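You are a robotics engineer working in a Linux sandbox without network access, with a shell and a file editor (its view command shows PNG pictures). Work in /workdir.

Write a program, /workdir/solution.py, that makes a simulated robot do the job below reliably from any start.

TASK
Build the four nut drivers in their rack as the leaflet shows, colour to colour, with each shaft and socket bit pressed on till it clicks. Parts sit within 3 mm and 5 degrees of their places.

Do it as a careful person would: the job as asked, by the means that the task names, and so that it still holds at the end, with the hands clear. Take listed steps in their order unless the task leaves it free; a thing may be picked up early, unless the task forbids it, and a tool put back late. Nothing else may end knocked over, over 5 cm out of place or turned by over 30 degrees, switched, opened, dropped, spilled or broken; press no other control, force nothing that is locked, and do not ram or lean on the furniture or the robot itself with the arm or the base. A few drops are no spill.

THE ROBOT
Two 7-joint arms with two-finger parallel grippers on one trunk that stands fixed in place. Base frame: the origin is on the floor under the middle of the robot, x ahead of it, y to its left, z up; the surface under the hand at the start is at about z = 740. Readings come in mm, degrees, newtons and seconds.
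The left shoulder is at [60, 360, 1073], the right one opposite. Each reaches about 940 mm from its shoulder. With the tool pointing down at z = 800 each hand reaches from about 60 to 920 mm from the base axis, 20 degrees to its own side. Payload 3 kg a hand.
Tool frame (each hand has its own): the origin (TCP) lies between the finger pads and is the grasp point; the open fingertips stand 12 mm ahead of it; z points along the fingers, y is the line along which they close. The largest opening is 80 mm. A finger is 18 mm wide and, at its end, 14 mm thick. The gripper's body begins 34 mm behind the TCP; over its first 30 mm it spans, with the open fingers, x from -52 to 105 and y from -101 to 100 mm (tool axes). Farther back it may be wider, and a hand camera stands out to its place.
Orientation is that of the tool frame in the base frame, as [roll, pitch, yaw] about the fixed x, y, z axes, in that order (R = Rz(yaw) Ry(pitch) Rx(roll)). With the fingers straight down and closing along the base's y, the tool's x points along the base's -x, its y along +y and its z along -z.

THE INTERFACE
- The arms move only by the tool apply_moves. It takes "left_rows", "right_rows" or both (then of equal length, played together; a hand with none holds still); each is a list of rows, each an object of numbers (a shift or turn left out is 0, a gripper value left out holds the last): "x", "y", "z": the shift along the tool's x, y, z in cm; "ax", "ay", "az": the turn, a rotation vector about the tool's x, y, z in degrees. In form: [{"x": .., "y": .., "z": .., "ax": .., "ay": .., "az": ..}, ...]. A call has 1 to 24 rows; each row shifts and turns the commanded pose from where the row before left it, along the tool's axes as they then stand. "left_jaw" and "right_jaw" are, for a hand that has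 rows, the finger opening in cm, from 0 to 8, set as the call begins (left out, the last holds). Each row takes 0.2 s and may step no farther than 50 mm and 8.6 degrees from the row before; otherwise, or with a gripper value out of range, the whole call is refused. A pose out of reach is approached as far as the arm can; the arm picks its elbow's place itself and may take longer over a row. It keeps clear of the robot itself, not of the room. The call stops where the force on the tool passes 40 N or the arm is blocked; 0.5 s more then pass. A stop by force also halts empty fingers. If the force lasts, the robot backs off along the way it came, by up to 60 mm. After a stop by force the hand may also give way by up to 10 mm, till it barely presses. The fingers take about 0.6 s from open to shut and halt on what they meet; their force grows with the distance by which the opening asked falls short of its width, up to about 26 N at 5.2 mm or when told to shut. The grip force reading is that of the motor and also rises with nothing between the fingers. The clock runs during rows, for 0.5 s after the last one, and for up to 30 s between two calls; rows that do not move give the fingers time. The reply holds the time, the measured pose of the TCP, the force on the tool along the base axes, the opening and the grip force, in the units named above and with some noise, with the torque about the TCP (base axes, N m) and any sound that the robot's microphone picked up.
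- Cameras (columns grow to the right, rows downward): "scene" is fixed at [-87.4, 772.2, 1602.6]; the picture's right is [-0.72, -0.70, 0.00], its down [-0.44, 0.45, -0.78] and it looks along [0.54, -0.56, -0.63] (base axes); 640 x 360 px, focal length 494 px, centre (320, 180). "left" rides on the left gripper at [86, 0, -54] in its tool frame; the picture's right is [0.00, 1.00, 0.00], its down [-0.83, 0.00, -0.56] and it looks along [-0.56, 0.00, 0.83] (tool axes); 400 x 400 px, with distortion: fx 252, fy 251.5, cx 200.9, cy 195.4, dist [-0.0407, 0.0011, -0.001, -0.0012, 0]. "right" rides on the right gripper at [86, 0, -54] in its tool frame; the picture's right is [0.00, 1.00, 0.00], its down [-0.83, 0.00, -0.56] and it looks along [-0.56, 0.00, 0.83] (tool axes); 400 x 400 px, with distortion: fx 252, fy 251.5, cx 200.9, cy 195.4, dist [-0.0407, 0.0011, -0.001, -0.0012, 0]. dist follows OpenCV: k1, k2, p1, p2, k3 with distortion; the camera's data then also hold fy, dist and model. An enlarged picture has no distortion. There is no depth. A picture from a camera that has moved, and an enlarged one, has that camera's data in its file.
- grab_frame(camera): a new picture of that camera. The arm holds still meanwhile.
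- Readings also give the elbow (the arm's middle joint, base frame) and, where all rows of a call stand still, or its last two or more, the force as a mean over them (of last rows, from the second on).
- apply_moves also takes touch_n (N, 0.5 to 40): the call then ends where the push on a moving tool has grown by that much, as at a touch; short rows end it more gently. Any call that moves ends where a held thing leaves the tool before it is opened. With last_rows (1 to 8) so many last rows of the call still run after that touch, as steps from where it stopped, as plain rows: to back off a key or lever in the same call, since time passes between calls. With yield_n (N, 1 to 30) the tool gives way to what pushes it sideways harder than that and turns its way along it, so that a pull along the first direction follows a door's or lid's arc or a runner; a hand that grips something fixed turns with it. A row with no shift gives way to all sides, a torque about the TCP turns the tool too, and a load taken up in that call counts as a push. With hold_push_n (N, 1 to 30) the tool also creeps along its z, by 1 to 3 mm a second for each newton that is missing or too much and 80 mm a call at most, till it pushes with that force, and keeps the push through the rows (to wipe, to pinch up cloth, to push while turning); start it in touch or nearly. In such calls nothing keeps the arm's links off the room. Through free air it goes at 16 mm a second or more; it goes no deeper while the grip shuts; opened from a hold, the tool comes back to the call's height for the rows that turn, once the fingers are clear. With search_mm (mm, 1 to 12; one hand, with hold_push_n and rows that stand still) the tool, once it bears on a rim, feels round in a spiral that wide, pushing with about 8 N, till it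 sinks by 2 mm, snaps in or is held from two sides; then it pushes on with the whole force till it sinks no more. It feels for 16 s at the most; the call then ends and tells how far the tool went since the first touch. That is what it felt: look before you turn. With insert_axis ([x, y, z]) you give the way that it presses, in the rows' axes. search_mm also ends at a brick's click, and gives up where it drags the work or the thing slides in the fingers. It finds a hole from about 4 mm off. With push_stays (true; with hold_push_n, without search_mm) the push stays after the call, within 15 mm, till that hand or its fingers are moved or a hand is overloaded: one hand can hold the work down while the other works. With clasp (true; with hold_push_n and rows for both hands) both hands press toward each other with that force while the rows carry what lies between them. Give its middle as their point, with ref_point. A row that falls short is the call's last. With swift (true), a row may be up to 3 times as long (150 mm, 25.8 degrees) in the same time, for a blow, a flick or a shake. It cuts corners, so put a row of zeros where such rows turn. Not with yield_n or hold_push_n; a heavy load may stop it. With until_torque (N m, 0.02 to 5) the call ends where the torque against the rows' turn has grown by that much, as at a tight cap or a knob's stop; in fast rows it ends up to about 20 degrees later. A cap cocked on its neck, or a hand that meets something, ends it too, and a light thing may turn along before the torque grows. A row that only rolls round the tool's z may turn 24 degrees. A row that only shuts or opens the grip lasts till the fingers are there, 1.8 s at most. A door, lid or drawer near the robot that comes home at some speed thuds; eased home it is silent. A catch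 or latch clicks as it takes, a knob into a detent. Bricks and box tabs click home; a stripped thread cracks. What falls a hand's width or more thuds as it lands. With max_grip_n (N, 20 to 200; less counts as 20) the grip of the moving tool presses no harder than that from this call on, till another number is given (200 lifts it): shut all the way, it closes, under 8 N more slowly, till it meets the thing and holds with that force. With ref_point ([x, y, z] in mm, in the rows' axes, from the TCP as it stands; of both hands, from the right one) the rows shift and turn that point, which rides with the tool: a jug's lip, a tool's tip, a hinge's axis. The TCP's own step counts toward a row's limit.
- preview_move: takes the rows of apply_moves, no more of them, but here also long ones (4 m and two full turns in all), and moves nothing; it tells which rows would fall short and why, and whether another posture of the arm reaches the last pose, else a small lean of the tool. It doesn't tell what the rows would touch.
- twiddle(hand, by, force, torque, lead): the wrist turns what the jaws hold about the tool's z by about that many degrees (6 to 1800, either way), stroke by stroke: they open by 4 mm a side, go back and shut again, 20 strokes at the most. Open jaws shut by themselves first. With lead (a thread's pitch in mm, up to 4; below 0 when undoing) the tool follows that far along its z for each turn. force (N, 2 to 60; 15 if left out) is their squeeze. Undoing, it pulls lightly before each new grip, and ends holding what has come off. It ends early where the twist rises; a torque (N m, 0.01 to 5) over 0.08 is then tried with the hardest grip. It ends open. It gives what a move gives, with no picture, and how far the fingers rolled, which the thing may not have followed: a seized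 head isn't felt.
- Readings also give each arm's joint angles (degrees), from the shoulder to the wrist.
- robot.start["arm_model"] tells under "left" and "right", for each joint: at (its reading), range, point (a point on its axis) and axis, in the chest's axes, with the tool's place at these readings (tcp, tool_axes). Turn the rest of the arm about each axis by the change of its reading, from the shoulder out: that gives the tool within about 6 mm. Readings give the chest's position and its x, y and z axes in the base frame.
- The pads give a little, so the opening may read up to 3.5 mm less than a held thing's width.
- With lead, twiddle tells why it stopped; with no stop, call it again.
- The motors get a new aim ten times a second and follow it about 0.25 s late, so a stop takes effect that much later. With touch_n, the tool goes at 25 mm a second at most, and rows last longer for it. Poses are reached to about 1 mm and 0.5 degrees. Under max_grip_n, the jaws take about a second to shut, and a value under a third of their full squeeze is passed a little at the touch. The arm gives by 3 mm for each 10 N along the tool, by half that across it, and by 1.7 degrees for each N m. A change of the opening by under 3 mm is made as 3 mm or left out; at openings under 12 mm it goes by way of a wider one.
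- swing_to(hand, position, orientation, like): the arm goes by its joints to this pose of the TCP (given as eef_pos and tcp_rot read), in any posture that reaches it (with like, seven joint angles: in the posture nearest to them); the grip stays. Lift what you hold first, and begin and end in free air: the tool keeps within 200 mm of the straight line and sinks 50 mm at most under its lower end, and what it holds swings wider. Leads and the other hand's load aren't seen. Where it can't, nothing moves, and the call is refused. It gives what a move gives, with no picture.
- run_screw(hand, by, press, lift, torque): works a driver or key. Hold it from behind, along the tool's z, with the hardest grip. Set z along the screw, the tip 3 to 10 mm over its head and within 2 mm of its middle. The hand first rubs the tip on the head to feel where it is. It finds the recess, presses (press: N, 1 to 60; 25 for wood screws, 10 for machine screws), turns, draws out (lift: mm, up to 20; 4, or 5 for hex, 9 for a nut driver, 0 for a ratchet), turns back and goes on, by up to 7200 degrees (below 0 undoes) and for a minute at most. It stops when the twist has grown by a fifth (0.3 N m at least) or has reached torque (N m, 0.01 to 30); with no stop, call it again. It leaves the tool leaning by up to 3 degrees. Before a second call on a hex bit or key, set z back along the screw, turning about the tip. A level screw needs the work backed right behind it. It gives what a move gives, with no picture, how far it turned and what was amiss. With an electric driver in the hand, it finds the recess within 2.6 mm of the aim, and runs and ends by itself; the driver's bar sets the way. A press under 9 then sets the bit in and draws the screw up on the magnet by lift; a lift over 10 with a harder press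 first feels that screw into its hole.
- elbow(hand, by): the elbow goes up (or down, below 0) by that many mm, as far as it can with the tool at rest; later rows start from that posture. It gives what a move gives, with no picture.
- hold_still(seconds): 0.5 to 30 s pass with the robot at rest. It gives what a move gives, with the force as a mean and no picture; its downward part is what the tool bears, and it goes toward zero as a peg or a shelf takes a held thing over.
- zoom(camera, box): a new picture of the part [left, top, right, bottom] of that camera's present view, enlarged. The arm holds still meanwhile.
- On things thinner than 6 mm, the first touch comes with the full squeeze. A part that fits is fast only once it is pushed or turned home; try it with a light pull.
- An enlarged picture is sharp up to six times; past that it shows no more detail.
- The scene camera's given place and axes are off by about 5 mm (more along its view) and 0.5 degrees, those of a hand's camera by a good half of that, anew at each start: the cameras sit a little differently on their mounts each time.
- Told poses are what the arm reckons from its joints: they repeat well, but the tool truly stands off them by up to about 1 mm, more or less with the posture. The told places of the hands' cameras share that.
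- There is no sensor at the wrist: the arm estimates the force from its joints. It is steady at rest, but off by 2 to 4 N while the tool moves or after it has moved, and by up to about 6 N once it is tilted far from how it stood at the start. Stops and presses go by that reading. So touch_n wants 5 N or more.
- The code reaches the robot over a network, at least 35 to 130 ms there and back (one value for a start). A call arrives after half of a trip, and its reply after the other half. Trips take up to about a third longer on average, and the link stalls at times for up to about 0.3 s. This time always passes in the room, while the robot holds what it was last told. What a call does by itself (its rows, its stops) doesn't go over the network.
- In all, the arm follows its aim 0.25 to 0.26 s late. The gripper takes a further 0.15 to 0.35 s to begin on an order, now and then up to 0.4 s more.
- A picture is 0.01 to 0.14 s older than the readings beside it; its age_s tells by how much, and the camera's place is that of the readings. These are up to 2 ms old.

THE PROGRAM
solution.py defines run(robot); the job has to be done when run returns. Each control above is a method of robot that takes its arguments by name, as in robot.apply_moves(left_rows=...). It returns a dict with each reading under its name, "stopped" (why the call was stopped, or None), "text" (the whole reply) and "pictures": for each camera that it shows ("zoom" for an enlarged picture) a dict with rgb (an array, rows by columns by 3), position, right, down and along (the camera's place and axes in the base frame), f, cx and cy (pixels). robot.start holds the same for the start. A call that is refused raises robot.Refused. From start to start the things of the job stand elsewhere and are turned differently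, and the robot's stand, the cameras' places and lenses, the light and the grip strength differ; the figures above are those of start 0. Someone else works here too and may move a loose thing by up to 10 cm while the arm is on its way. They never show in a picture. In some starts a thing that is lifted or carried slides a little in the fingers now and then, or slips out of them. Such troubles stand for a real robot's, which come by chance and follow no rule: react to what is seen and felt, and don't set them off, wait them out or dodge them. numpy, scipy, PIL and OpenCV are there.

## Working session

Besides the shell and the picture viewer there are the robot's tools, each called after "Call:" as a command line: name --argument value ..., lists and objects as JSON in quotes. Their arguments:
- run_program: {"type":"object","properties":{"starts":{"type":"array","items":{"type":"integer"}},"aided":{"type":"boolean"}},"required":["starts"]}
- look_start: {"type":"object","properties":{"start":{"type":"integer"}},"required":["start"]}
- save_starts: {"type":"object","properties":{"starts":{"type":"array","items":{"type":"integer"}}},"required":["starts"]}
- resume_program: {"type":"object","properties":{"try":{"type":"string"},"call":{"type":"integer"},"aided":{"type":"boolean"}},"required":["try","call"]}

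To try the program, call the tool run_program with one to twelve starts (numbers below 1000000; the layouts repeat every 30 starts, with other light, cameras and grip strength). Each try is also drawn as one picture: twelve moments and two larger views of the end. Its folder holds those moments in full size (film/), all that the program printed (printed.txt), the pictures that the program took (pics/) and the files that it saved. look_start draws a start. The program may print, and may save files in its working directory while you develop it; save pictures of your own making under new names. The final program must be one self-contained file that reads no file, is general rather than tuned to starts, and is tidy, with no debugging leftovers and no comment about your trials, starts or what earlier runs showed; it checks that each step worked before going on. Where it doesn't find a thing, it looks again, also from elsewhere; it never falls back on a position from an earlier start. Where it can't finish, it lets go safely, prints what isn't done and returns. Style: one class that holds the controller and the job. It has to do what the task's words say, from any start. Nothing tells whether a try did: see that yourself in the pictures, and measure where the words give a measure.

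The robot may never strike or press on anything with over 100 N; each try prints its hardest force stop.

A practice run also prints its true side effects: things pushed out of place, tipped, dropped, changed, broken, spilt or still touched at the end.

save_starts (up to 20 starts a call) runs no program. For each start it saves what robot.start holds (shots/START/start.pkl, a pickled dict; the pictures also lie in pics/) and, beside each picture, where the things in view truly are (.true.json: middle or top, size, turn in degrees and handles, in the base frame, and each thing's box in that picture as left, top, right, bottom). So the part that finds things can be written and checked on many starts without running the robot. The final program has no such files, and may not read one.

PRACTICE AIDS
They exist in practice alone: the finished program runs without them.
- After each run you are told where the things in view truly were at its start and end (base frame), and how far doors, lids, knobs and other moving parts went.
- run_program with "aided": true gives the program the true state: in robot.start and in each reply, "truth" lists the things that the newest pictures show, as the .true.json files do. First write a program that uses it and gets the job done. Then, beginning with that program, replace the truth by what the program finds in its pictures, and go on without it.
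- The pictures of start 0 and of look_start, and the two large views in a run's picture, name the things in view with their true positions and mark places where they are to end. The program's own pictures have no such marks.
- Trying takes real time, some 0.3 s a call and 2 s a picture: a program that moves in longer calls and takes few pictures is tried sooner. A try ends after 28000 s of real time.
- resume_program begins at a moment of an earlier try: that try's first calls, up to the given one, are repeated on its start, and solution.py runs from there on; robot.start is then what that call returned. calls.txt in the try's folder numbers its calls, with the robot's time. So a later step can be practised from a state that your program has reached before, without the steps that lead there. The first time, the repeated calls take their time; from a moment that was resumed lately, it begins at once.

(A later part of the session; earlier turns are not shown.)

```bash
cd /workdir && cat src/a_geom.py src/b_vision.py
```

```text
"""Builds the four nut drivers in their rack: handles, then shafts, then socket bits.

Lengths are in mm, angles in degrees, forces in N. A pose is a pair (position, rotation matrix), or a stack of such.
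A part's own z runs from its base, the end that goes in first (butt, round pin, square hole), to its top.
"""
import itertools
from types import SimpleNamespace

import cv2
import numpy as np
from scipy.optimize import least_squares
from scipy.spatial.transform import Rotation

EX, EY, EZ = np.eye(3)
LEVEL = EX, EY
SIDE = {'left': 1, 'right': -1}
OTHER = {'left': 'right', 'right': 'left'}
COLOURS = ('yellow', 'green', 'red', 'blue')
KINDS = ('handle', 'shaft', 'bit')

# The kit. Places are given from the middle of the board's top, or from the middle of the rack's foot.
TABLE, BOARD_TOP, LYING = 740, 749, 757  # the last is about the height of a lying part's axis
BOARD = (-120, -315, -9), (120, 315, 0)
STAND = (-94, 38, 0), (-66, 232, 35)
RACK = ((-22, -128, 0), (22, 128, 46)), ((-42, -140, 0), (42, 140, 4.5))
PEG_Y = -60, -110, -160, -210
CRADLE_Y = {'red': -275, 'yellow': 210, 'green': -210, 'blue': 275}
STAND_Y = {'red': 160, 'yellow': 60, 'green': 210, 'blue': 110}
HOLE_Y = {'red': 96, 'yellow': 32, 'green': -32, 'blue': -96}
HOLE_RADIUS, HOLE_FLOOR, RACK_TOP = 13.8, 13, 46
BIT_RADIUS = {'red': 6.1, 'yellow': 6.85, 'green': 7.65, 'blue': 9.1}

HOVER = 45  # how far a hand stays back from a grasp before and after it
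USUAL_PITCHES = range(-36, 37, 12)  # how far the fingers may lean in their own plane to grip a part
ALL_PITCHES = sorted({*range(-36, 37, 4), *range(-84, 85, 12)})
TRUNK = 205  # how far elbow and wrist have to stay from the trunk's axis
GIVE = .45  # how far an arm gives for each N that it pushes with

# Heights along each kind of part: its length, the middle of its colour, how far it goes in, and its base's height in
# a finished driver; where it is gripped from the top, from the side with the top left free, and just to be moved.
SIZES = {'handle': SimpleNamespace(length=92, middle=41, depth=33, base=0,
                                   top_grip=81, side_grips=(55, 45, 35, 25), any_grips=(46, 34, 58, 20, 80)),
         'shaft': SimpleNamespace(length=96, middle=47, depth=32, base=60,
                                  top_grip=64, side_grips=(39, 32), any_grips=(47, 39, 55, 31, 63, 85)),
         'bit': SimpleNamespace(length=25, middle=11, depth=8, base=148,
                                top_grip=25, side_grips=(1.3,), any_grips=(12.5, 6.5, 18.5, 1.5, 23.5))}


# ---------------------------------------------------------------- geometry

def unit(v):
    v = np.asarray(v, float)
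    return v / np.maximum(np.linalg.norm(v, axis=-1, keepdims=True), 1e-12)


def turn(axis, degrees):
    return Rotation.from_rotvec(unit(axis) * np.asarray(degrees, float)[..., None], degrees=True).as_matrix()


def rotvec(R):
    return Rotation.from_matrix(R).as_rotvec(degrees=True)


def angle(a, b):
    return np.degrees(np.arccos(np.clip((unit(a) * unit(b)).sum(-1), -1, 1)))


def frame(z, y):
    """The rotation with the given z axis and a y axis as near to y as can be."""
    z = unit(z)
    x = unit(np.cross(y + 1e-6 * np.roll(y, 1, -1), z))
    return np.stack(np.broadcast_arrays(x, np.cross(z, x), z), -1)


def compose(a, b):
    return a[0] + (a[1] @ b[0][..., None])[..., 0], a[1] @ b[1]


def inverse(a):
    R = a[1].swapaxes(-1, -2)
    return -(R @ a[0][..., None])[..., 0], R


def shifted(pose, by):
    return pose[0] + by, pose[1]


def backed(pose, by):
    """A tool pose drawn back along its fingers."""
    return shifted(pose, -by * pose[1][..., 2])


def apart(a, b, mm=2, degrees=1):
    return np.linalg.norm(a[0] - b[0]) > mm or np.linalg.norm(rotvec(a[1].T @ b[1])) > degrees


def some(poses, which):
    return poses[0][which], poses[1][which]


def ranked(merit, most):
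    """The indices of the best merits, without those that are -inf."""
    return np.argsort(-merit)[:min(most, np.isfinite(merit).sum())]


def best_of(poses, merit):
    return [some(poses, k) for k in ranked(merit, 10)]


def to_world(pose, points):
    return np.asarray(points, float) @ pose[1].T + pose[0]


def to_local(pose, points):
    return (np.asarray(points, float) - pose[0]) @ pose[1]


def aligned(pairs):
    """The pose on the board's top that best takes the first point of each pair to the second."""
    own, seen = (np.array(points) * (1, 1, 0) for points in zip(*pairs))
    R = Rotation.align_vectors(np.vstack([seen - seen.mean(0), EZ]), np.vstack([own - own.mean(0), EZ]))[0].as_matrix()
    return seen.mean(0) - R @ own.mean(0) + BOARD_TOP * EZ, R


def circle(n):
    a = np.arange(n) * 2 * np.pi / n
    return np.column_stack([np.cos(a), np.sin(a), np.zeros(n)])


def grid(*values):
    """All combinations of the values, as one flat array for each."""
    return [a.ravel() for a in np.meshgrid(*(np.array(v, float) for v in values), indexing='ij')]


DOWN = frame(-EZ, EY)
ORIGIN = np.zeros(3), np.eye(3)
PARK = {hand: (np.array([400, 560 * side, 1060.]), DOWN) for hand, side in SIDE.items()}


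def profile(kind, colour):
    """A part's outline as rows of (height, radius, whether the stretch up to the next row is coloured)."""
    r = BIT_RADIUS[colour]
    handle = [(0, 0, 1), (.02, 11, 1), (2, 13, 1), (69, 13, 1), (74, 11.4, 1), (78, 11.4, 1), (82, 13, 0),
              (90, 13, 1), (91.98, 10.8, 1), (92, 0, 0)]
    shaft = [(0, 0, 0), (.02, 2, 0), (1.5, 3.5, 0), (32, 3.5, 1), (32.02, 5.9, 1), (62, 5.9, 1), (64, 3.8, 0),
             (80, 3.8, 0), (82.5, 5.8, 0), (88, 5.8, 0), (88.02, 3.7, 0), (94, 3.7, 0), (95.98, 2.2, 0), (96, 0, 0)]
    bit = [(0, 0, 0), (.02, r - .7, 0), (.7, r, 0), (3, r, 1), (19, r, 0), (24.3, r, 0), (24.98, r - .7, 0), (25, 0, 0)]
    driver = handle[:-1] + [(s + 60, q, c) for s, q, c in shaft[4:]]
    return np.array({'handle': handle, 'shaft': shaft, 'bit': bit, 'driver': driver}[kind], float)


def bounds(shape):
    """The box round a turned shape, as a list of one (low corner, high corner)."""
    length, r = shape[:, :2].max(0)
    return [((-r, -r, 0), (r, r, length))]


def gripper_boxes(width):
    """The hand as boxes (low corner, high corner) in the tool frame, for one opening or several.

    The first six are the fingers, from their tips up."""
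    finger = np.array([((-9, 0, -5), (9, 14, 12)), ((-10, 7, -16), (10, 21, -5)), ((-10.5, 7, -34), (10.5, 27, -16))])
    body = [((-20, -101, -60), (20, 101, -34)), ((-31, -101, -108), (31, 101, -60)), ((-52, -16, -83), (-20, 16, -47)),
            ((74, -14, -84), (108, 14, -52)), ((30, -14, -100), (84, 14, -72)), ((-43, -88, -148), (43, 43, -108)),
            ((-43, -43, -260), (43, 43, -148))]
    shut = np.sort([box * (1, side, 1) for box in finger for side in (1, -1)] + body, 1)
    return shut + np.multiply.outer(width / 2, np.outer([1, -1] * 3 + [0] * len(body), EY)[:, None])


def solids(pose, boxes):
    """Boxes in the frame of a pose as solids in the room: rows of (middle, half sizes, three axes)."""
    boxes, axes = np.asarray(boxes, float), pose[1].swapaxes(-1, -2)
    middles = boxes.mean(-2) @ axes + pose[0][..., None, :]
    rows = np.empty(middles.shape[:-1] + (5, 3))
    rows[..., 0, :], rows[..., 1, :], rows[..., 2:, :] = middles, np.ptp(boxes, axis=-2) / 2, axes[..., None, :, :]
    return rows


def tops(rows):
    """How high each solid reaches."""
    return rows[:, 0, 2] + (rows[:, 1] * abs(rows[:, 2:, 2])).sum(1)


def rods(a, b, radius, before=0, beyond=0):
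    """A square rod from each point a to its point b, as sets of one solid."""
    length = np.linalg.norm(b - a, axis=-1)[..., None, None, None]
    return solids((a, frame(b - a, EZ)), [(-radius, -radius, -before), (radius, radius, beyond)] + length * [0 * EZ, EZ])


def clearance(sets, others, enough=40):
    """How far each set of solids stays from the other solids at least; below 0 where they overlap."""
    result = np.full(len(sets), float(enough))
    if not len(sets):
        return result
    middles, reach = sets[..., 0, :].reshape(-1, 3), np.linalg.norm(sets[..., 1, :], axis=-1)
    away = np.linalg.norm(others[:, 0] - np.clip(others[:, 0], middles.min(0), middles.max(0)), axis=1)
    for other in others[away < np.linalg.norm(others[:, 1], axis=1) + reach.max() + enough]:
        outside = np.maximum(abs((sets[..., 0, :] - other[0]) @ other[2:].T) - other[1], 0)
        near = np.nonzero(np.linalg.norm(outside, axis=-1) < reach + enough)
        rows = sets[near]
        if not len(rows):
            continue
        # Two boxes are as far apart as their shadows on any line; face normals and edge crossings are the lines to try.
        own, its = rows[:, 2:], np.broadcast_to(other[2:], rows[:, 2:].shape)
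        lines = unit(np.concatenate([own, its, np.cross(own[:, :, None], its[:, None]).reshape(-1, 9, 3) + 1e-9], 1))
        gap = (abs(lines @ (rows[:, 0] - other[0])[..., None]) - abs(lines @ own.swapaxes(1, 2)) @ rows[:, 1, :, None])[..., 0]
        np.minimum.at(result, near[0], (gap - abs(lines @ other[2:].T) @ other[1]).max(1))
    return result


# ---------------------------------------------------------------- pictures

def project(view, points):
    local = (points - view.eye) @ view.axes.T
    return view.f * local[..., :2] / np.maximum(local[..., 2:], 1) + view.centre


def rays(view, pixels):
    flat = (np.asarray(pixels, float) - view.centre) / view.f
    return unit(np.concatenate([flat, np.ones_like(flat[..., :1])], -1) @ view.axes)


def in_picture(pixels, rim=3):
    return ((pixels > rim) & (pixels < 399 - rim)).all(-1)


def sample(image, pixels):
    flat = pixels.reshape(len(pixels), -1, 2).astype(np.float32)
    values = cv2.remap(image, flat, None, cv2.INTER_LINEAR, borderMode=cv2.BORDER_REPLICATE)
    return values.reshape(pixels.shape[:-1] + image.shape[2:])


def channel(view, name):
    """How strongly each pixel has one of the four colours or is pale like paper (0 to 1), or how dark it is."""
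    if name not in view.channels:
        r, g, b = cv2.split(cv2.GaussianBlur(view.rgb, (0, 0), .7))
        total = r + g + b + (40 if name == 'red' else 15)
        u, v = (r - g) / total, (b - g) / total
        value = {'red': lambda: np.minimum(u + v - .03, u - .05) / .33,
                 'yellow': lambda: np.minimum(-v - .08 - .25 * u, 3 * u + .15) / .22,
                 'green': lambda: np.minimum(.08 - u, .06 - 2 * v) / .3,
                 'blue': lambda: (v - .35 * u + .12) / .3,
                 'pale': lambda: np.minimum(1 - abs(u) / .15, total / 300),
                 'dark': lambda: 1 - np.log(total / 15) / 4}[name]()
        view.channels[name] = 4 * value if name == 'dark' else np.clip(value, 0, 1)
    return view.channels[name]


def tinted(view, colour, faint=False):
    """Which pixels have a colour, clearly or even faintly. Grey things lie partway between the wood and blue or green."""
    return (channel(view, colour) > {'blue': .65, 'green': .55}.get(colour, .4) * (1 - .35 * faint)).astype(np.uint8)


def cast(shape, eye, directions):
    """Follows rays from an eye to a turned part (in its own frame): the distance, and whether the spot is coloured."""
    s0, s1, r0 = shape[:-1, 0], shape[1:, 0], shape[:-1, 1]
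    slope = (shape[1:, 1] - r0) / (s1 - s0)
    rise, radius = directions[:, 2:], r0 + slope * (eye[2] - s0)
    a = (directions[:, :2] ** 2).sum(1, keepdims=True) - (slope * rise) ** 2
    b = directions[:, :2] @ eye[:2, None] - slope * rise * radius
    square = b * b - a * (eye[:2] @ eye[:2] - radius ** 2)
    t = (-b + np.sqrt(np.maximum(square, 0)) * np.array([-1, 1])[:, None, None]) / np.where(abs(a) < 1e-12, 1e-12, a)
    height = eye[2] + t * rise
    t = np.where((square > 0) & (height >= s0) & (height <= s1) & (t > 0), t, np.inf).min(0)
    return t.min(1), np.isfinite(t.min(1)) & (shape[t.argmin(1), 2] > 0)


def hidden(view, points):
    """Whether one of the view's screens (the hands, the rack, the stand) stands before each point, or round it."""
    middles, halves, axes = view.screens[:, 0], view.screens[:, 1], view.screens[:, 2:]
    eye = np.einsum('nij,nj->ni', axes, view.eye - middles)
    step = np.einsum('nij,pj->pni', axes, points - view.eye) + 1e-9
    t0, t1 = (-halves - eye) / step, (halves - eye) / step
    enter, leave = np.minimum(t0, t1).max(2), np.maximum(t0, t1).min(2)
    return ((enter < leave) & (enter < 1) & (leave > 0)).any(1)


def turned_outline(shape, eye):
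    """Where a turned part's colour ends as seen from the eye: points, normals that point out of the colour,
    and how far inside that edge is expected to show, since gloss washes the colour out along the flanks."""
    points, tangents, inset = [], [], []
    reach, bearing = np.hypot(eye[0], eye[1]), np.arctan2(eye[1], eye[0])
    for i, (s0, r0, coloured) in enumerate(shape[:-1]):
        if r0 > 0 and (coloured or shape[i - 1, 2]):
            ring = circle(int(5 * r0) + 12)
            points.append(ring * r0 + s0 * EZ)
            tangents.append(np.cross(EZ, ring))
            inset += [0] * len(ring)
        s1, r1 = shape[i + 1, :2]
        slope = (r1 - r0) / (s1 - s0)
        cosine = (r0 + slope * (eye[2] - s0)) / max(reach, 1e-6)
        if coloured and s1 - s0 > 1 and abs(cosine) < 1:
            heights = np.arange(s0 + .5, s1, 1.)[:, None]
            for flank in bearing + np.arccos(cosine) * np.array([-1, 1]):
                out = np.array([np.cos(flank), np.sin(flank), 0])
                points.append(out * (r0 + slope * (heights - s0)) + heights * EZ)
                tangents.append(np.tile(EZ + slope * out, (len(heights), 1)))
                inset += [.025 * r0] * len(heights)
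    points = np.vstack(points)
    normals = unit(np.cross(np.vstack(tangents), points - eye))
    _, coloured = cast(shape, eye, unit(np.vstack([points + .06 * normals, points - .06 * normals]) - eye))
    ahead, behind = coloured.reshape(2, -1)
    keep = ahead != behind
    return points[keep], np.where(behind[:, None], normals, -normals)[keep], np.array(inset)[keep]


def drawn_outline(points, tangents, outward, eye):
    normals = unit(np.cross(tangents, points - eye))
    return points, normals * np.sign((normals * outward).sum(1, keepdims=True)), np.zeros(len(points))


def rims(middles, radius, eye):
    """The outline of level circles."""
    ring = np.tile(circle(36), (len(middles), 1))
    return drawn_outline(np.repeat(np.reshape(middles, (-1, 3)), 36, 0) + radius * ring, np.cross(EZ, ring), ring, eye)


def strokes(lines, eye):
    """The outline of straight edges, each given as (from, to, the direction that leaves the dark side)."""
    lines = np.array(lines, float)
    share = np.linspace(.15, .85, 10)[:, None]
    points = np.vstack([a + (b - a) * share for a, b, _ in lines])
    return drawn_outline(points, np.repeat(lines[:, 1] - lines[:, 0], 10, 0), np.repeat(lines[:, 2], 10, 0), eye)


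def outline(thing, view, others=()):
    """The edges that a thing should show in a view: points and normals in the base frame, pixels and pixel normals,
    insets, and which of them are bare: rims of steel, that may be lighter or darker than what lies beside them."""
    eye = to_local(thing.pose, view.eye)
    if thing.kind == 'rack':
        edges = rims([(0, y, RACK_TOP) for y in thing.holes], HOLE_RADIUS, eye)
    else:
        edges = strokes(thing.lines, eye) if thing.kind == 'lines' else turned_outline(thing.shape, eye)
    faces = [end * EZ for end, out in ((0, -1), (25, 1)) if thing.kind == 'bit' and out * unit(eye - end * EZ)[2] > .72]
    points, normals, inset = map(np.concatenate, zip(edges, rims(faces, BIT_RADIUS.get(thing.colour, 0) - .5, eye)))
    bare = np.arange(len(points)) >= len(edges[0])
    points, normals = to_world(thing.pose, points), normals @ thing.pose[1].T
    pixels = project(view, points)
    keep = in_picture(pixels)
    if thing.kind != 'lines':
        keep &= ~hidden(view, points)
    for other in others:
        if other is not thing and other.shape is not None:
            for side in (-1.5, 1.5):
                sight = (points + side * normals - view.eye) @ other.pose[1]
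                distance, coloured = cast(other.shape, to_local(other.pose, view.eye), unit(sight))
                keep &= (distance > np.linalg.norm(sight, axis=1)) & (bare | ~coloured | (other.colour != thing.colour))
    return points[keep], normals[keep], pixels[keep], unit(normals[keep] @ view.axes[:2].T), inset[keep], bare[keep]


def scale(view, point):
    """Pixels for each mm at a point."""
    return view.f / max((point - view.eye) @ view.axes[2], 10)


def slide(thing, view, reach, others=(), ways=None):
    """Shifts a thing along the given ways, or else across the line of sight, to where its outline lies best on the picture."""
    points, normals, _, across, inset, bare = outline(thing, view, others)
    if len(points) < 12:
        return np.zeros(3)
    every = len(points) // 90 + 1
    points, across, bare = (points - normals * inset[:, None])[::every], across[::every], bare[::every]
    k = scale(view, points.mean(0))
    ways = frame(points.mean(0) - view.eye, view.axes[1]).T[:2] if ways is None else np.atleast_2d(ways)
    step = max(1., min(.5 * k, reach * k / 10), reach * k / 30 * (len(ways) - 1))
    ticks = np.arange(-int(reach * k / step), int(reach * k / step) + 1) * step / k
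    shifts = np.column_stack(grid(*[ticks] * len(ways))) @ ways
    pixels, gap = project(view, points + shifts[:, None]), (step + 1) * across
    images = [cv2.GaussianBlur(channel(view, name), (0, 0), step / 2) for name in (thing.colour, 'dark')]
    coloured, shaded = (sample(image, pixels - gap) - sample(image, pixels + gap) for image in images)
    merit = (np.clip(np.where(bare, abs(shaded) / 2, coloured), -.6, .6) * in_picture(pixels)).mean(1)
    shift = shifts[(merit - .03 * (shifts ** 2).sum(1) / reach ** 2).argmax()]
    thing.pose = shifted(thing.pose, shift)
    return shift


def align(view, thing, reach, others):
    """Shifts a view so that it shows a thing where that is taken to be: the two arms do not quite agree on places."""
    shift = slide(thing, view, reach, others)
    thing.pose, view.eye, view.doubt = shifted(thing.pose, -shift), view.eye - shift, 2


def find_edges(view, name, pixels, across, bare, reach):
    """For each pixel, how far along its normal the channel drops most steeply, and by how much."""
    n = int(reach) + 4
    ticks = np.arange(-n, n + 1.)
    line = pixels[:, None] + ticks[:, None] * across[:, None]
    sideways = across[:, None, ::-1] * (1.5, -1.5)
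    kernel = np.array([[.25, .4, .35, 0, -.35, -.4, -.25]], np.float32)
    coloured, shaded = (cv2.filter2D(sum(sample(channel(view, which), line + k * sideways) for k in (-1, 0, 1)) / 3, -1, kernel)
                        for which in (name, 'dark'))
    drop, ticks = np.where(bare[:, None], np.tanh(abs(shaded)) / 2, coloured)[:, 3:-3], ticks[3:-3]
    best = (drop * np.exp(-.5 * (ticks / reach) ** 2))[:, 1:-1].argmax(1) + 1
    before, peak, after = (drop[np.arange(len(drop)), best + k] for k in (-1, 0, 1))
    bend = np.minimum(before - 2 * peak + after, -1e-4)
    return ticks[best] + np.clip(.5 * (before - after) / bend, -1, 1), peak


def fit(things, views, others=()):
    """Moves the things, within their doubts, till their outlines lie on the edges in the views.

    Each view may shift as a whole by its own doubt, so that things seen together are placed well relative to each other.
    Sets each thing's pose and, for each view, its match: the share of its outline that was found."""
    n, everything = len(things), list(things) + list(others)
    eyes = [view.eye for view in views]
    gloss = 6 * n + 3 * len(views)
    state = np.zeros(gloss + n * len(views))
    prior = np.eye(len(state))
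    for i, thing in enumerate(things):
        axes, place, lean = thing.doubt
        prior[6 * i:6 * i + 3, 6 * i:6 * i + 3] = axes / np.square(place) @ axes.T
        prior[6 * i + 3:6 * i + 6, 6 * i + 3:6 * i + 6] = axes / np.radians(lean) ** 2 @ axes.T
    prior[6 * n:gloss, 6 * n:gloss] = np.diag(np.repeat([view.doubt ** -2. for view in views], 3))
    starts = [thing.pose for thing in things]
    pivots = [middle(thing) for thing in things]
    for reach in (2, 2, 1.2, .8, .5, .5, .35, .35):
        normal, pull = prior.copy(), -prior @ state
        for (i, thing), (j, view) in itertools.product(enumerate(things), enumerate(views)):
            thing.match = thing.match if j else [0.] * len(views)
            points, normals, pixels, across, inset, bare = outline(thing, view, everything)
            if len(points) < 12:
                thing.match[j] = None
                continue
            k = scale(view, points.mean(0))
            offset, drop = find_edges(view, thing.colour, pixels, across, bare, max(3., reach * k))
            distance = np.linalg.norm(points - view.eye, axis=1)
            miss = (rays(view, pixels + offset[:, None] * across) * normals).sum(1) * distance
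            miss += inset * (1 + state[gloss + j * n + i])
            noise = .06 + .4 / k
            weight = np.clip(drop / .3, 0, 1) ** 2 / (1 + (miss / max(noise, reach / 2.5)) ** 2) ** 2 / (6 * noise ** 2)
            rows = np.zeros((len(points), len(state)))
            rows[:, 6 * i:6 * i + 3] = normals
            rows[:, 6 * i + 3:6 * i + 6] = np.cross(points - pivots[i] - state[6 * i:6 * i + 3], normals)
            rows[:, 6 * n + 3 * j:6 * n + 3 * j + 3] = -normals
            rows[:, gloss + j * n + i] = -inset
            normal += rows.T * weight @ rows
            pull += rows.T @ (weight * miss)
            filled = np.mean(bare | (sample(channel(view, thing.colour), pixels - max(3., 1.2 * k) * across) > .25))
            thing.match[j] = min(1, 2 * filled) * np.mean((drop > .1) * np.exp(-.5 * (miss / (2.5 * noise)) ** 2))
        state += np.linalg.solve(normal, pull)
        for i, thing in enumerate(things):
            R = Rotation.from_rotvec(state[6 * i + 3:6 * i + 6]).as_matrix() @ starts[i][1]
            thing.pose = pivots[i] + state[6 * i:6 * i + 3] - R @ thing.pivot, R
        for j, view in enumerate(views):
            view.eye = eyes[j] + state[6 * n + 3 * j:6 * n + 3 * j + 3]
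    for view, eye in zip(views, eyes):
        view.fitted_eye, view.eye = view.eye, eye


def model(kind, colour, pose=None, doubt=None, **more):
    """A thing to fit. Its doubt is (axes, mm along each, degrees about each)."""
    shape = None if kind in ('rack', 'lines') else profile(kind, colour)
    more.setdefault('pivot', EZ * (SIZES[kind].middle if kind in SIZES else 90 if kind == 'driver' else 0))
    return SimpleNamespace(kind=kind, colour=colour, pose=pose, doubt=doubt, shape=shape, match=[], **more)


def middle(thing):
    return to_world(thing.pose, thing.pivot)


def thickness(part):
    return 2 * part.shape[:, 1].max()


def ends(thing):
    return to_world(thing.pose, np.outer(thing.shape[[0, -1], 0], EZ))


def posed(thing, at, axis):
    """The pose that puts the middle of a part at a point, with its z along the axis."""
    R = frame(axis, np.cross(axis, EZ) + .01 * EY)
    return at - R @ thing.pivot, R


def quality(thing):
    """The mean match over the views that could show a thing."""
    return np.mean([match for match in thing.match if match is not None] or [0.])


def marks_at_top(part, views):
    """How much more a part's surface changes where its top and base differ than it would if it lay the other way round."""
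    size, changes, ring = SIZES[part.kind], np.zeros(2), circle(36)
    heights = np.linspace(*{'shaft': (78, 91), 'bit': (-1.2, 1.5)}[part.kind], 8)[:, None, None]
    radius = .9 * np.interp(2 * size.middle - heights.min(), *part.shape[:, :2].T)
    for view in views:
        facing = ring[ring @ unit(to_local(part.pose, view.eye) - part.pivot) > .45]
        strips = [to_world(part.pose, radius * facing + h * EZ) for h in (heights, 2 * size.middle - heights)]
        if len(facing) and all(in_picture(project(view, s)).all() and hidden(view, s.reshape(-1, 3)).mean() < .2 for s in strips):
            light = np.log(cv2.GaussianBlur(view.rgb, (0, 0), .8) + 15)
            changes += [abs(np.diff(sample(light, project(view, s)), axis=0)).mean() for s in strips]
    return (changes[0] - changes[1]) / (changes.sum() + 1e-6)


def neck_at_top(handle, views):
    """By how many mm a handle's colour is narrower where its neck should be than it is as near the other end."""
    heights, radii = (values.reshape(2, -1, 1) for values in grid((74, 75, 76, 77, 78, 8, 7, 6, 5, 4), np.arange(-15.75, 16, .5)))
    widths = []
    for view in views:
        points = to_world(handle.pose, heights * EZ + radii * unit(np.cross(EZ, to_local(handle.pose, view.eye))))
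        pixels = project(view, points)
        shown = (in_picture(pixels) & ~hidden(view, points.reshape(-1, 3)).reshape(2, -1)).all(0)
        values = sample(channel(view, handle.colour), pixels)
        full = np.minimum(1, values / (np.percentile(values, 70, axis=1, keepdims=True) * .6 + .01))
        widths.append(32 * (full * shown).mean(1))
    return np.diff(np.mean(widths, 0))[0]


def lay_out(marks, views, near, spans):
    """The level pose within spans (x, y, yaw) of a point that best puts marks (channel, points, weight) on the views."""
    best = np.array([*near[:2], 0.])
    for spans, steps in ((spans, (7, 7, 3)), ((8, 8, 4), (1.5, 1.5, .5))):
        xs, ys, yaws = (b + step * np.arange(-(span // step), span // step + 1) for b, span, step in zip(best, spans, steps))
        x, y = grid(xs, ys)
        places = np.column_stack([x, y, np.full(len(x), near[2])])[:, None]
        merit = np.zeros((len(yaws), len(x)))
        for (i, yaw), view, (name, points, weight) in itertools.product(enumerate(yaws), views, marks):
            pixels = project(view, places + np.array(points) @ turn(EZ, yaw).T)
            merit[i] += weight * (sample(channel(view, name), pixels) * in_picture(pixels)).mean(1)
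        i, k = np.unravel_index(merit.argmax(), merit.shape)
        best = np.array([x[k], y[k], yaws[i]])
    return (places[k, 0], turn(EZ, yaws[i])), merit.max()


def covered(points, views, colour):
    """Whether a colour fills the surroundings of each point in every view that shows it, and in one at least."""
    shares = []
    for view in views:
        pixels = project(view, points[:, None] + np.column_stack(grid((-13, -4, 4, 13), (-13, -4, 4, 13), [0])))
        shown = in_picture(pixels).all(1) & ~hidden(view, points)
        shares.append(np.where(shown, sample(tinted(view, colour), pixels).mean(1), np.nan))
    return (np.fmin.reduce(shares) > .35) & (np.fmax.reduce(shares) > .6)


def blobs(view, mask, known):
    """The patches of a mask outside the known solids: each with its line of sight, long axis and angular size."""
    signs = np.column_stack(grid(*[(-1, 1)] * 3))
    for solid in known:
        corners = solid[0] + signs * solid[1] @ solid[2:]
        if ((corners - view.eye) @ view.axes[2]).min() > 10:
            cv2.fillConvexPoly(mask, cv2.convexHull(project(view, corners).round().astype(np.int32)), 0)
    gap = int(3 * scale(view, view.eye + 250 * view.axes[2])) | 1
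    count, labels = cv2.connectedComponents(cv2.morphologyEx(mask, cv2.MORPH_CLOSE, np.ones((gap, gap), np.uint8)))
    found = []
    for k in range(1, count):
        pixels = np.argwhere(labels == k)[:, ::-1]
        if len(pixels) > 8:
            spread, axes = np.linalg.eigh(np.cov(pixels.T))
            sight = rays(view, pixels.mean(0) + np.outer([0, 1], axes[:, 1]))
            shrink = (sight[0] @ view.axes[2]) ** 1.5 / view.f
            found.append(SimpleNamespace(eye=view.eye, sight=sight[0], along=unit(sight[1] - sight[0]),
                                         size=np.sqrt(12 * abs(spread)) * shrink))
    return found


def at_height(blob, z):
    return blob.eye + blob.sight * (z - blob.eye[2]) / min(blob.sight[2], -.05)


def crossing(points, directions):
    """The point nearest to some lines."""
    across = np.eye(3) - directions[:, :, None] * directions[:, None]
    return np.linalg.solve(across.sum(0), np.einsum('nij,nj->i', across, points))


def triangulate(thing, views, others):
    """Finds a roughly placed thing in each of several views by itself, then fits it to them all."""
    start, sights = thing.pose, []
    for view in views:
        thing.pose, view.doubt = start, .8
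        slide(thing, view, 10, others)
        sights.append(unit(middle(thing) - view.eye))
    thing.pose = shifted(thing.pose, crossing(np.array([view.eye for view in views]), np.array(sights)) - middle(thing))
    fit([thing], views, others)


def squareness(bit, view, height):
    """How much more the edges on one end face of a bit run like a square's than like a hexagon's."""
    radius = BIT_RADIUS[bit.colour]
    x, y = np.meshgrid(*[np.arange(-radius, radius, .2)] * 2)
    face = sample(channel(view, 'dark'), project(view, to_world(bit.pose, np.stack([x, y, 0 * x + height], -1))))
    along_y, along_x = np.gradient(cv2.GaussianBlur(face, (0, 0), 1.2))
    slopes = (along_x + 1j * along_y)[np.hypot(x, y) < radius - 1.5]
    weight = np.minimum(abs(slopes), np.percentile(abs(slopes), 90)) ** 2 + 1e-12
    square, hexagon = (abs(weight @ np.exp(1j * corners * np.angle(slopes))) for corners in (4, 6))
    return (square - hexagon) / weight.sum()
```

```bash
cd /workdir && cat src/c_arm.py src/d_base.py src/e_room.py
```

```text
# ---------------------------------------------------------------- arms

def arm_chain(start, hand):
    arm, chest = start['arm_model'][hand], np.array(start['chest position'], float)
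    axes = np.array(start['chest axes'], float)
    tool = Rotation.from_matrix((np.array(arm['tool_axes']) @ axes).T).as_matrix()
    joint_axes = unit(np.array(arm['axis']) @ axes)
    return SimpleNamespace(rest=np.radians(arm['at']), limits=np.radians(arm['range']), axes=joint_axes,
                           skews=np.array([np.cross(np.eye(3), a) for a in joint_axes]),
                           points=np.array(arm['point']) @ axes + chest, tool=(np.array(arm['tcp']) @ axes + chest, tool))


def forward(chain, q):
    """Tool positions and rotations, joint points and joint axes for rows of joint angles."""
    R, t, points, axes = np.tile(np.eye(3), (len(q), 1, 1)), np.zeros((len(q), 3)), [], []
    for a, point, axis, K in zip((q - chain.rest).T[..., None, None], chain.points, chain.axes, chain.skews):
        points.append(R @ point + t)
        axes.append(R @ axis)
        R = R @ (np.eye(3) + np.sin(a) * K + (1 - np.cos(a)) * (K @ K))
        t = points[-1] - R @ point
    return R @ chain.tool[0] + t, R @ chain.tool[1], np.stack(points, 1), np.stack(axes, 1)


def solve(chain, poses, q, rounds=32):
    """Joint angles near q for a stack of poses, and their margin: the degrees left to a joint's limit,
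    or a third of the mm left to the trunk. It is below 0 for a pose out of reach."""
    for k in range(rounds):
        at, R, points, axes = forward(chain, q)
        error = np.hstack([(poses[0] - at) / 300, np.radians(rotvec(poses[1] @ R.swapaxes(1, 2)))])
        J = np.concatenate([np.cross(axes, at[:, None] - points) / 300, axes], 2)
        pull = (chain.rest - q) * (.5 if k < rounds - 8 else 0) * (np.arange(7) < 6)
        left = error - np.einsum('nji,nj->ni', J, pull)
        step = pull + (J @ np.linalg.solve(J.swapaxes(1, 2) @ J + 1e-3 * np.eye(6), left[..., None]))[..., 0]
        step *= np.minimum(1, .4 / np.maximum(1e-9, abs(step).max(1, keepdims=True)))
        q = np.clip(q + step, *chain.limits.T)
    margin = np.degrees(np.minimum(q - chain.limits[:, 0], chain.limits[:, 1] - q)).min(1)
    margin = np.minimum(margin, (np.linalg.norm(points[:, 3:5, :2], axis=2).min(1) - TRUNK) / 3)
    return q, np.where(np.linalg.norm(error, axis=1) < .003, margin, -1)


def postures(chain, poses):
    """The best posture for each of a stack of poses, and its margin."""
    n = len(poses[0])
    q = np.tile(chain.rest, (3 * n, 1))
    q[:, 6] = np.tile(chain.limits[6].mean() + np.radians([-105, 0, 105]), n)
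    q, margin = solve(chain, some(poses, np.arange(3 * n) // 3), q)
    best = 3 * np.arange(n) + margin.reshape(-1, 3).argmax(1)
    return q[best], margin[best]


def forearms(chain, q):
    """The forearm and wrist in each posture, as sets of solids."""
    _, R, points, axes = forward(chain, q)
    wrist, hinge = points[:, 4], axes[:, 5]
    return np.concatenate([solids((wrist, frame(wrist - points[:, 3], hinge)), [((-60, -65, -450), (60, 130, 35))]),
                           solids((wrist, frame(R[..., 2], hinge)), [((-135, -55, -80), (50, 55, 50))])], 1)


class Setback(Exception):
    """A step did not work out."""


class Builder:
    """Drives the two arms and does the job."""

    def __init__(self, robot):
        self.robot, self.now = robot, dict(robot.start)
        self.aim = {hand: self.pose(hand) for hand in SIDE}
        self.chain = {hand: arm_chain(robot.start, hand) for hand in SIDE}
        self.lens = {}
        for hand in SIDE:
            picture = robot.start['pictures'][hand]
            camera = np.array(picture['position']), np.column_stack([picture[k] for k in ('right', 'down', 'along')])
            self.lens[hand] = SimpleNamespace(mount=compose(inverse(self.pose(hand)), camera), f=picture['f'],
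                                              centre=np.array([picture['cx'], picture['cy']]), trim=ORIGIN)
        self.sounds = ''
        self.board = self.rack = None
        self.in_doubt = False  # whether the rack, or what is in it, may have been moved
        self.clutter = np.zeros((0, 5, 3))
        self.held = {hand: None for hand in SIDE}
        self.balks = {hand: [] for hand in SIDE}  # places that a hand has set out for in vain
        self.misgrips = []  # tool poses at which a grasp has failed
        # A part's state is 'unseen', 'loose', 'held' or 'seated'; home tells that it was pressed home when last let go.
        self.parts = {(kind, colour): model(kind, colour, state='unseen', home=False, searches=0, refusals=0, missed_at=ORIGIN[0])
                      for kind in KINDS for colour in COLOURS}

    # ------------------------------------------------------------ readings and plain moves

    def pose(self, hand):
        return (np.array(self.now[hand + '_eef_pos'], float),
                Rotation.from_euler('xyz', self.now[hand + '_tcp_rot'], degrees=True).as_matrix())

    def width(self, hand):
        return self.now[hand + '_width']

    def joints(self, hand):
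        return np.radians([self.now[hand + '_joint angles']])

    def command(self, hand, control, /, **arguments):
        """One call that moves a hand. Returns why it was stopped, or None; notices a part that has left the fingers."""
        reply = control(**arguments)
        self.now.update(reply)
        self.sounds += str(reply.get('heard') or '')
        for holder, hold in self.held.items():
            if hold and self.width(holder) < 5:
                self.held[holder], self.aim[hand] = None, self.pose(hand)
                if not self.held[OTHER[holder]]:
                    hold.part.pose, hold.part.state = posed(hold.part, self.pose(holder)[0] * (1, 1, 0) + TABLE * EZ, EX), 'unseen'
                raise Setback('it slipped out of the fingers')
        return reply['stopped']

    def play(self, hand, rows, **options):
        return self.command(hand, self.robot.apply_moves, **{hand + '_rows': rows}, **options)

    def swing(self, hand, goal, q):
        """Goes through rows of joint angles to a pose; by halves, if one swing would stray or tilt a part too far."""
        chain, n = self.chain[hand], len(q)
        (p, R), direct = forward(chain, q)[:2], forward(chain, np.linspace(q[0], q[-1], n))[0]
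        wide = (np.linalg.norm(p - np.linspace(p[0], p[-1], n), axis=1).max() > 170
                or min(p[0, 2], p[-1, 2]) - p[:, 2].min() > 35 or np.linalg.norm(p - direct, axis=1).max() > 14
                or self.held[hand] and angle(R[1:, :, 2], R[:-1, :, 2]).sum() > 55)
        if wide or not self.swing_once(hand, goal, q[-1]):
            if n < 3:
                self.move(hand, goal)
            else:
                self.swing(hand, (p[n // 2], R[n // 2]), q[:n // 2 + 1])
                self.swing(hand, goal, q[n // 2:])

    def swing_once(self, hand, goal, q):
        """One swing to a pose in a given posture; tells whether the robot took it on."""
        turned = Rotation.from_matrix(goal[1]).as_euler('xyz', degrees=True)
        try:
            stopped = self.command(hand, self.robot.swing_to, hand=hand, position=goal[0].tolist(),
                                   orientation=turned.tolist(), like=np.degrees(q).tolist())
        except self.robot.Refused:
            self.log('swing refused', np.degrees(q))
            return False
        self.aim[hand] = self.pose(hand)
        self.in_doubt |= bool(stopped)
        if stopped or apart(self.pose(hand), goal, 5, 3):
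            raise Setback(f'the {hand} hand was stopped: {stopped or "it fell short"}')
        self.aim[hand] = goal
        return True

    def drive(self, hand, *poses, step=45., pause=0, **options):
        """Moves straight through the poses, step mm a row at most. Returns why it was stopped, or None."""
        rows, path = [], [self.aim[hand]]
        for p, R in list(poses) + [(poses or path)[-1]] * pause:
            p0, R0 = path[-1]
            swing = rotvec(R0.T @ R)
            n = int(max(np.linalg.norm(p - p0) / step, np.linalg.norm(swing) / 8.5)) + 1
            for k in range(1, n + 1):
                shift = path[-1][1].T @ (p - p0) / n / 10
                rows.append(dict(zip(('x', 'y', 'z', 'ax', 'ay', 'az'), map(float, (*shift, *swing / n)))))
                path.append((p0 + (p - p0) * k / n, R0 @ turn(swing, np.linalg.norm(swing) * k / n)))
        pressing = 'hold_push_n' in options
        for first in range(0, len(rows), 24):
            stopped = self.play(hand, rows[first:first + 24], **options)
            (p, R), (at, Rat) = path[min(first + 24, len(rows))], self.pose(hand)
            short = not pressing and apart((p, R), (at, Rat), 10, 5)
            if stopped or short:
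                break
        # The rows count from the commanded pose, which the readings follow only loosely, and the arm gives under a push.
        if stopped:
            self.aim[hand] = at, Rat
        elif pressing or short or np.linalg.norm(at - p) > 3:
            push = -Rat[:, 2] @ self.now[hand + '_contact_force']
            self.aim[hand] = backed((at, Rat), -GIVE * push * (push > 5))
        else:
            gain, twist = .3 + .4 * min(1, np.linalg.norm(p - path[0][0]) / 200), rotvec(R.T @ Rat)
            self.aim[hand] = p + gain * (at - p), R @ turn(twist, .25 * np.linalg.norm(twist))
        return stopped or ('the arm fell short' if short else None)

    def move(self, hand, *poses, **options):
        """A drive that has to arrive."""
        stopped = self.drive(hand, *poses, **options)
        if stopped:
            self.in_doubt = True
            raise Setback(f'the {hand} hand was stopped: {stopped}')

    def settle(self, hand, pose, within=.5):
        """Goes to a nearby pose, again and again till the hand reads close to it."""
        for _ in range(5):
            self.move(hand, pose, step=12)
            if np.linalg.norm((self.pose(hand)[0] - pose[0])[:2]) < within:
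                return

    def draw_back(self, hand, by):
        self.move(hand, backed(self.aim[hand], min(by, 12)), step=6)
        if by > 12:
            self.move(hand, backed(self.aim[hand], by - 12), step=20)

    def jaws(self, hand, opening):
        if abs(self.width(hand) - opening) > 1.5:
            self.play(hand, [{'x': 0.}], **{hand + '_jaw': float(np.clip(opening, 0, 80)) / 10})

    # ------------------------------------------------------------ cameras

    def view(self, hand, picture):
        rgb, centre = picture['rgb'], np.array([picture['cx'], picture['cy']], float)
        if picture.get('dist') is not None:
            lens, plain = (np.array([[picture['f'], 0, centre[0]], [0, fy, centre[1]], [0, 0, 1]])
                           for fy in (picture.get('fy', picture['f']), picture['f']))
            rgb = cv2.undistort(rgb, lens, np.array(picture['dist'], float), None, plain)
        grown = np.array([-1, 1])[:, None]
        screens = [solids(self.pose(hand), gripper_boxes(self.width(hand))[:6] + .3 * grown),
                   solids(self.pose(OTHER[hand]), gripper_boxes(self.width(OTHER[hand])) + 1.5 * grown)]
        if self.rack:
            screens += [solids(self.rack, [((-22, -128, 0), (22, 128, RACK_TOP - 2))]), solids(self.board, [STAND])]
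        told = np.array(picture['position']), np.column_stack([picture[k] for k in ('right', 'down', 'along')])
        eye, R = compose(compose(self.pose(hand), self.lens[hand].trim), compose(inverse(self.pose(hand)), told))
        return SimpleNamespace(rgb=rgb.astype(np.float32), f=picture['f'], centre=centre, eye=eye, axes=R.T, channels={},
                               doubt=.4, screens=np.concatenate(screens))

    def glance(self, hand):
        return self.view(hand, self.robot.grab_frame(camera=hand)['pictures'][hand])

    def close_up(self, hand, points, rim):
        """An enlarged picture that holds the points with rim mm around them."""
        lens, points = self.lens[hand], np.atleast_2d(points)
        eye, R = compose(self.pose(hand), lens.mount)
        camera = SimpleNamespace(eye=eye, axes=R.T, f=lens.f, centre=lens.centre)
        pixels = project(camera, points)
        low, high = pixels.min(0), pixels.max(0)
        size = int(np.clip((high - low).max() + 2 * rim * scale(camera, points.mean(0)), 64, 400))
        left, top = np.clip((low + high - size) / 2, 0, 400 - size).astype(int).tolist()
        return self.view(hand, self.robot.zoom(camera=hand, box=[left, top, left + size, top + size])['pictures']['zoom'])

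    def calibrate(self, hand):
        """Finds how a camera sits off its told place, by the hand's own black pads and two rack holes seen from both sides."""
        lines = np.array([[(6.4, 9.7, 11.7), (8.7, 9, -5.3), EY], [(8.7, 7.8, -5.4), (-8.5, 7.8, -5.3), EY],
                          [(6.4, 9.6, 11.6), (6.4, 0, 11.6), EZ], [(-8.5, 7.8, -5.2), (-8.5, 0, -5.2), -EZ]])
        lines[:, :2, 1] += self.width(hand) / 2
        sightings, sides = [], [1, -1]
        for yaw in (0, 180):
            self.travel(hand, (to_world(self.rack, (0, 64 * SIDE[hand], 270)), turn(EZ, yaw) @ DOWN))
            pose, doubt = self.pose(hand), (np.eye(3), (4, 4, 4), (.01, .01, .01))
            for side in sides.copy():
                pad = model('lines', 'dark', pose, doubt, lines=lines * (1, side, 1), pivot=lines[0, 1] * (1, side, 1))
                if self.sight(pad, self.close_up(hand, to_world(pose, pad.lines[:, 0]), 7), 7, pose, sightings):
                    sides.remove(side)
            holes = [model('rack', 'dark', self.rack, doubt, holes=[y], pivot=np.array([0, y, RACK_TOP]))
                     for y in HOLE_Y.values() if y * SIDE[hand] > 0]
            view = self.close_up(hand, [middle(hole) for hole in holes], 30)
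            for hole in holes:
                self.sight(hole, view, 12, pose, sightings)

        def misses(x):
            R, rack = turn(x[3:6], np.linalg.norm(x[3:6])), (self.rack[0] + (*x[6:8], 0), turn(EZ, x[8]) @ self.rack[1])
            spots = [thing.pivot if thing.kind == 'lines' else to_local(at, to_world(rack, thing.pivot)) for thing, at, _ in sightings]
            return np.concatenate([np.cross(R @ sight, spot - eye - x[:3]) / (.1 if thing.kind == 'lines' else .3)
                                   for (thing, _, sight), spot in zip(sightings, spots)] + [x / (3, 3, 3, .4, .4, .4, 20, 20, 5)])

        eye = self.lens[hand].mount[0]
        result = least_squares(misses, np.zeros(9), loss='soft_l1', f_scale=3)
        x = result.x
        self.log('calibrate', hand, x, len(sightings), result.fun)
        R = turn(x[3:6], np.linalg.norm(x[3:6]))
        self.lens[hand].trim = eye + x[:3] - R @ eye, R

    @staticmethod
    def sight(thing, view, reach, pose, sightings):
        """Notes the direction, in the frame of the tool at a pose, in which a thing shows; tells whether it does."""
        slide(thing, view, reach)
        fit([thing], [view])
        if quality(thing) > .5:
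            sightings.append((thing, pose, unit(middle(thing) - view.eye) @ pose[1]))
        return quality(thing) > .5

    # ------------------------------------------------------------ the room, and ways through it

    def ground(self):
        table = solids(ORIGIN, [((0, -1500, TABLE - 100), (2000, 1500, TABLE))])
        return np.concatenate([table, solids(self.board, [BOARD])]) if self.board else table

    def seat(self, part):
        """Where the base of a part belongs."""
        return to_world(self.rack, (0, HOLE_Y[part.colour], HOLE_FLOOR + SIZES[part.kind].base))

    def things(self, without=(), finished=False):
        """All that stands on the table, as solids; if finished, as it will stand once the handles and shafts are in."""
        found = [self.clutter]
        if self.rack:
            pegs = [((-83, y - 3, 0), (-77, y + 3, 6)) for y in PEG_Y]
            ribs = [((x, y - 15, 0), (x + 11, y + 15, 9)) for y in CRADLE_Y.values() for x in (-7, 58)]
            found += [solids(self.board, [STAND] + pegs + ribs), solids(self.rack, RACK)]
        for part in self.parts.values():
            if finished:
                found.append(solids((self.seat(part), self.rack[1]), bounds(part.shape)))
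            if part.state != 'held' and part.pose is not None and (part.kind == 'bit' or not finished) and all(part is not other for other in without):
                found.append(solids((part.pose[0], frame(part.pose[1][:, 2], self.board[1][:, 1] / 10 + EZ)), bounds(part.shape)))
        return np.concatenate(found)

    def hand_solids(self, hand, poses, width=None):
        """A hand and what it holds, at one pose or a stack of them."""
        sets = [solids(poses, gripper_boxes(self.width(hand) if width is None else width))]
        if self.held[hand]:
            sets.append(solids(compose(poses, self.held[hand].grip), bounds(self.held[hand].part.shape)))
        return np.concatenate(sets, -3)

    def arm_solids(self, hand):
        return np.concatenate([self.hand_solids(hand, self.pose(hand)), forearms(self.chain[hand], self.joints(hand))[0]])

    def room(self, hand):
        """Everything that a hand has to stay clear of."""
        return np.concatenate([self.ground(), self.things(), self.arm_solids(OTHER[hand])])

    def ease(self, hand, poses, merit, room, most=60):
        """The merits of poses, less what their postures lack; only the most promising are tried, the rest get -inf."""
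        tried, result = ranked(merit, most), np.full(len(merit), -np.inf)
        if len(tried):
            q, margin = postures(self.chain[hand], some(poses, tried))
            gaps = clearance(forearms(self.chain[hand], q), room, 20)
            fine = (margin > 4) & (gaps > 8)
            balks = sum(np.linalg.norm(poses[0][tried] - point, axis=1) < 80 for point in self.balks[hand])
            result[tried[fine]] = (merit[tried] - np.maximum(0, 25 - margin) / 4 - (20 - gaps) / 4 - 2 * balks)[fine]
        return result

    def gaps(self, hand, q, room):
        """How far a hand, what it holds and its forearm stay from the room in each posture."""
        chain = self.chain[hand]
        p, R = forward(chain, q)[:2]
        return np.minimum(clearance(self.hand_solids(hand, (p, R)), room), clearance(forearms(chain, q), room) + 8)

    def exits(self, hand, pose, q, room):
        """The clear straight ways out of a pose, each as (cost, pose at its end, posture there)."""
        ways = [-length * pose[1][:, 2] for length in (0, 30, 70, 120, 190)] + [length * EZ for length in (35, 70, 120, 190)]
        ways += [np.array([-110, 0, 120]), 120 * (EZ - pose[1][:, 2])]
        ways = np.unique(np.round(ways), axis=0)
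        p = pose[0] + (ways[:, None] * np.linspace(0, 1, 12)[:, None]).reshape(-1, 3)
        q, margin = solve(self.chain[hand], (p, np.tile(pose[1], (len(p), 1, 1))), np.tile(q, (len(p), 1)), 8)
        gaps = np.where(margin > 0, self.gaps(hand, q, room), -99).reshape(-1, 12)
        # A part is best carried low, and well back from the table's edge.
        costs = np.linalg.norm(ways, axis=1) + (np.maximum(0, -2 * ways[:, 0]) + ways[:, 2]) * bool(self.held[hand])
        return [(cost, shifted(pose, way), end) for cost, way, gap, end in zip(costs, ways, gaps, q[11::12])
                if not way.any() or gap[1:].min() > min(gap[0], 5) - 1]

    def route(self, hand, goal):
        """The cheapest clear way to a pose: straight out, a swing of the joints, straight in.

        Returns the swing's ends and postures, or None. A held part goes along a straight line where it can."""
        chain, room, best = self.chain[hand], self.room(hand), (-np.inf,)
        pairs = itertools.product(self.exits(hand, self.aim[hand], self.joints(hand), room),
                                  self.exits(hand, goal, postures(chain, some(goal, None))[0], room))
        for (_, a, qa), (_, b, qb) in sorted(pairs, key=lambda pair: pair[0][0] + pair[1][0]):
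            q = np.linspace(qa, qb, int(np.degrees(abs(qb - qa)).sum() / 5) + 2)
            if self.held[hand]:
                straight, margin = solve(chain, (np.linspace(a[0], b[0], len(q)), forward(chain, q)[1]), q, 8)
                q = straight if margin.min() > 0 else q
            best = max(best, (self.gaps(hand, q, room).min(), a, b, q), key=lambda way: way[0])
            if best[0] > 25:
                break
        return best[1:] if best[0] > 8 else None

    def travel(self, hand, *goals):
        """Goes to the first of the poses that has a clear way, and returns it."""
        for goal in goals:
            if not apart(self.pose(hand), goal):
                return goal
            way = self.route(hand, goal)
            if way:
                self.balks[hand].append(goal[0])
                if apart(self.aim[hand], way[0]):
                    self.move(hand, way[0])
                self.swing(hand, *way[1:])
                if apart(way[1], goal):
                    self.move(hand, goal)
                self.balks[hand].pop()
                return goal
        raise Setback(f'the {hand} hand has no clear way')

    def park(self, hand):
        self.travel(hand, PARK[hand])

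    def parked(self, hand):
        """A parked arm, as solids."""
        q = postures(self.chain[hand], some(PARK[hand], None))[0]
        return np.concatenate([solids(PARK[hand], gripper_boxes(80)), forearms(self.chain[hand], q)[0]])

    def vantage(self, hand, target, elevations, distances, liking, pitches=(0,), room=None):
        """The best tool poses for looking at a target; liking rates the lines of sight.

        The first elevation, distance and pitch of the tool are liked best."""
        room, mount = self.room(hand) if room is None else room, self.lens[hand].mount
        heading, elevation, distance, pitch = grid(range(0, 360, 15), elevations, distances, pitches)
        sight, R = (turn(EZ, heading) @ turn(EY, elevation))[..., 0], turn(EZ, heading) @ turn(EY, -pitch) @ DOWN
        eye = target - sight * distance[:, None]
        poses = eye - R @ mount[0], R
        gaps = clearance(self.hand_solids(hand, poses, 80), room)
        in_sight = clearance(rods(eye, target - 25 * sight, 1), np.concatenate([self.things(), self.arm_solids(OTHER[hand])]), 12)
        merit = (liking(sight) + gaps / 10 + np.clip(in_sight, -4, 12) / 1.5 - abs(distance - distances[0]) / 25
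                 - abs(elevation - elevations[0]) / 8 - abs(pitch - pitches[0]) / 8)
        return best_of(poses, self.ease(hand, poses, np.where(gaps > 18, merit, -np.inf), room, 150))

    def look_at(self, target, distance, liking=lambda sight: 6 * sight[:, 0], hand=None, elevations=(62, 54, 70)):
        """Takes a free hand's camera to where it sees the target from above, and returns that hand."""
        nearer = 'left' if target[1] > 0 else 'right'
        for hand in [hand] if hand else [h for h in (nearer, OTHER[nearer]) if not self.held[h]]:
            if abs(self.pose(OTHER[hand])[0][1] - target[1]) < 330:
                self.park(OTHER[hand])
            poses = self.vantage(hand, target, elevations, distance + np.array([0, 50, 110]), liking)
            if poses:
                self.travel(hand, *poses)
                self.jaws(hand, 80)
                return hand
        raise Setback('there is no place to look from')
```

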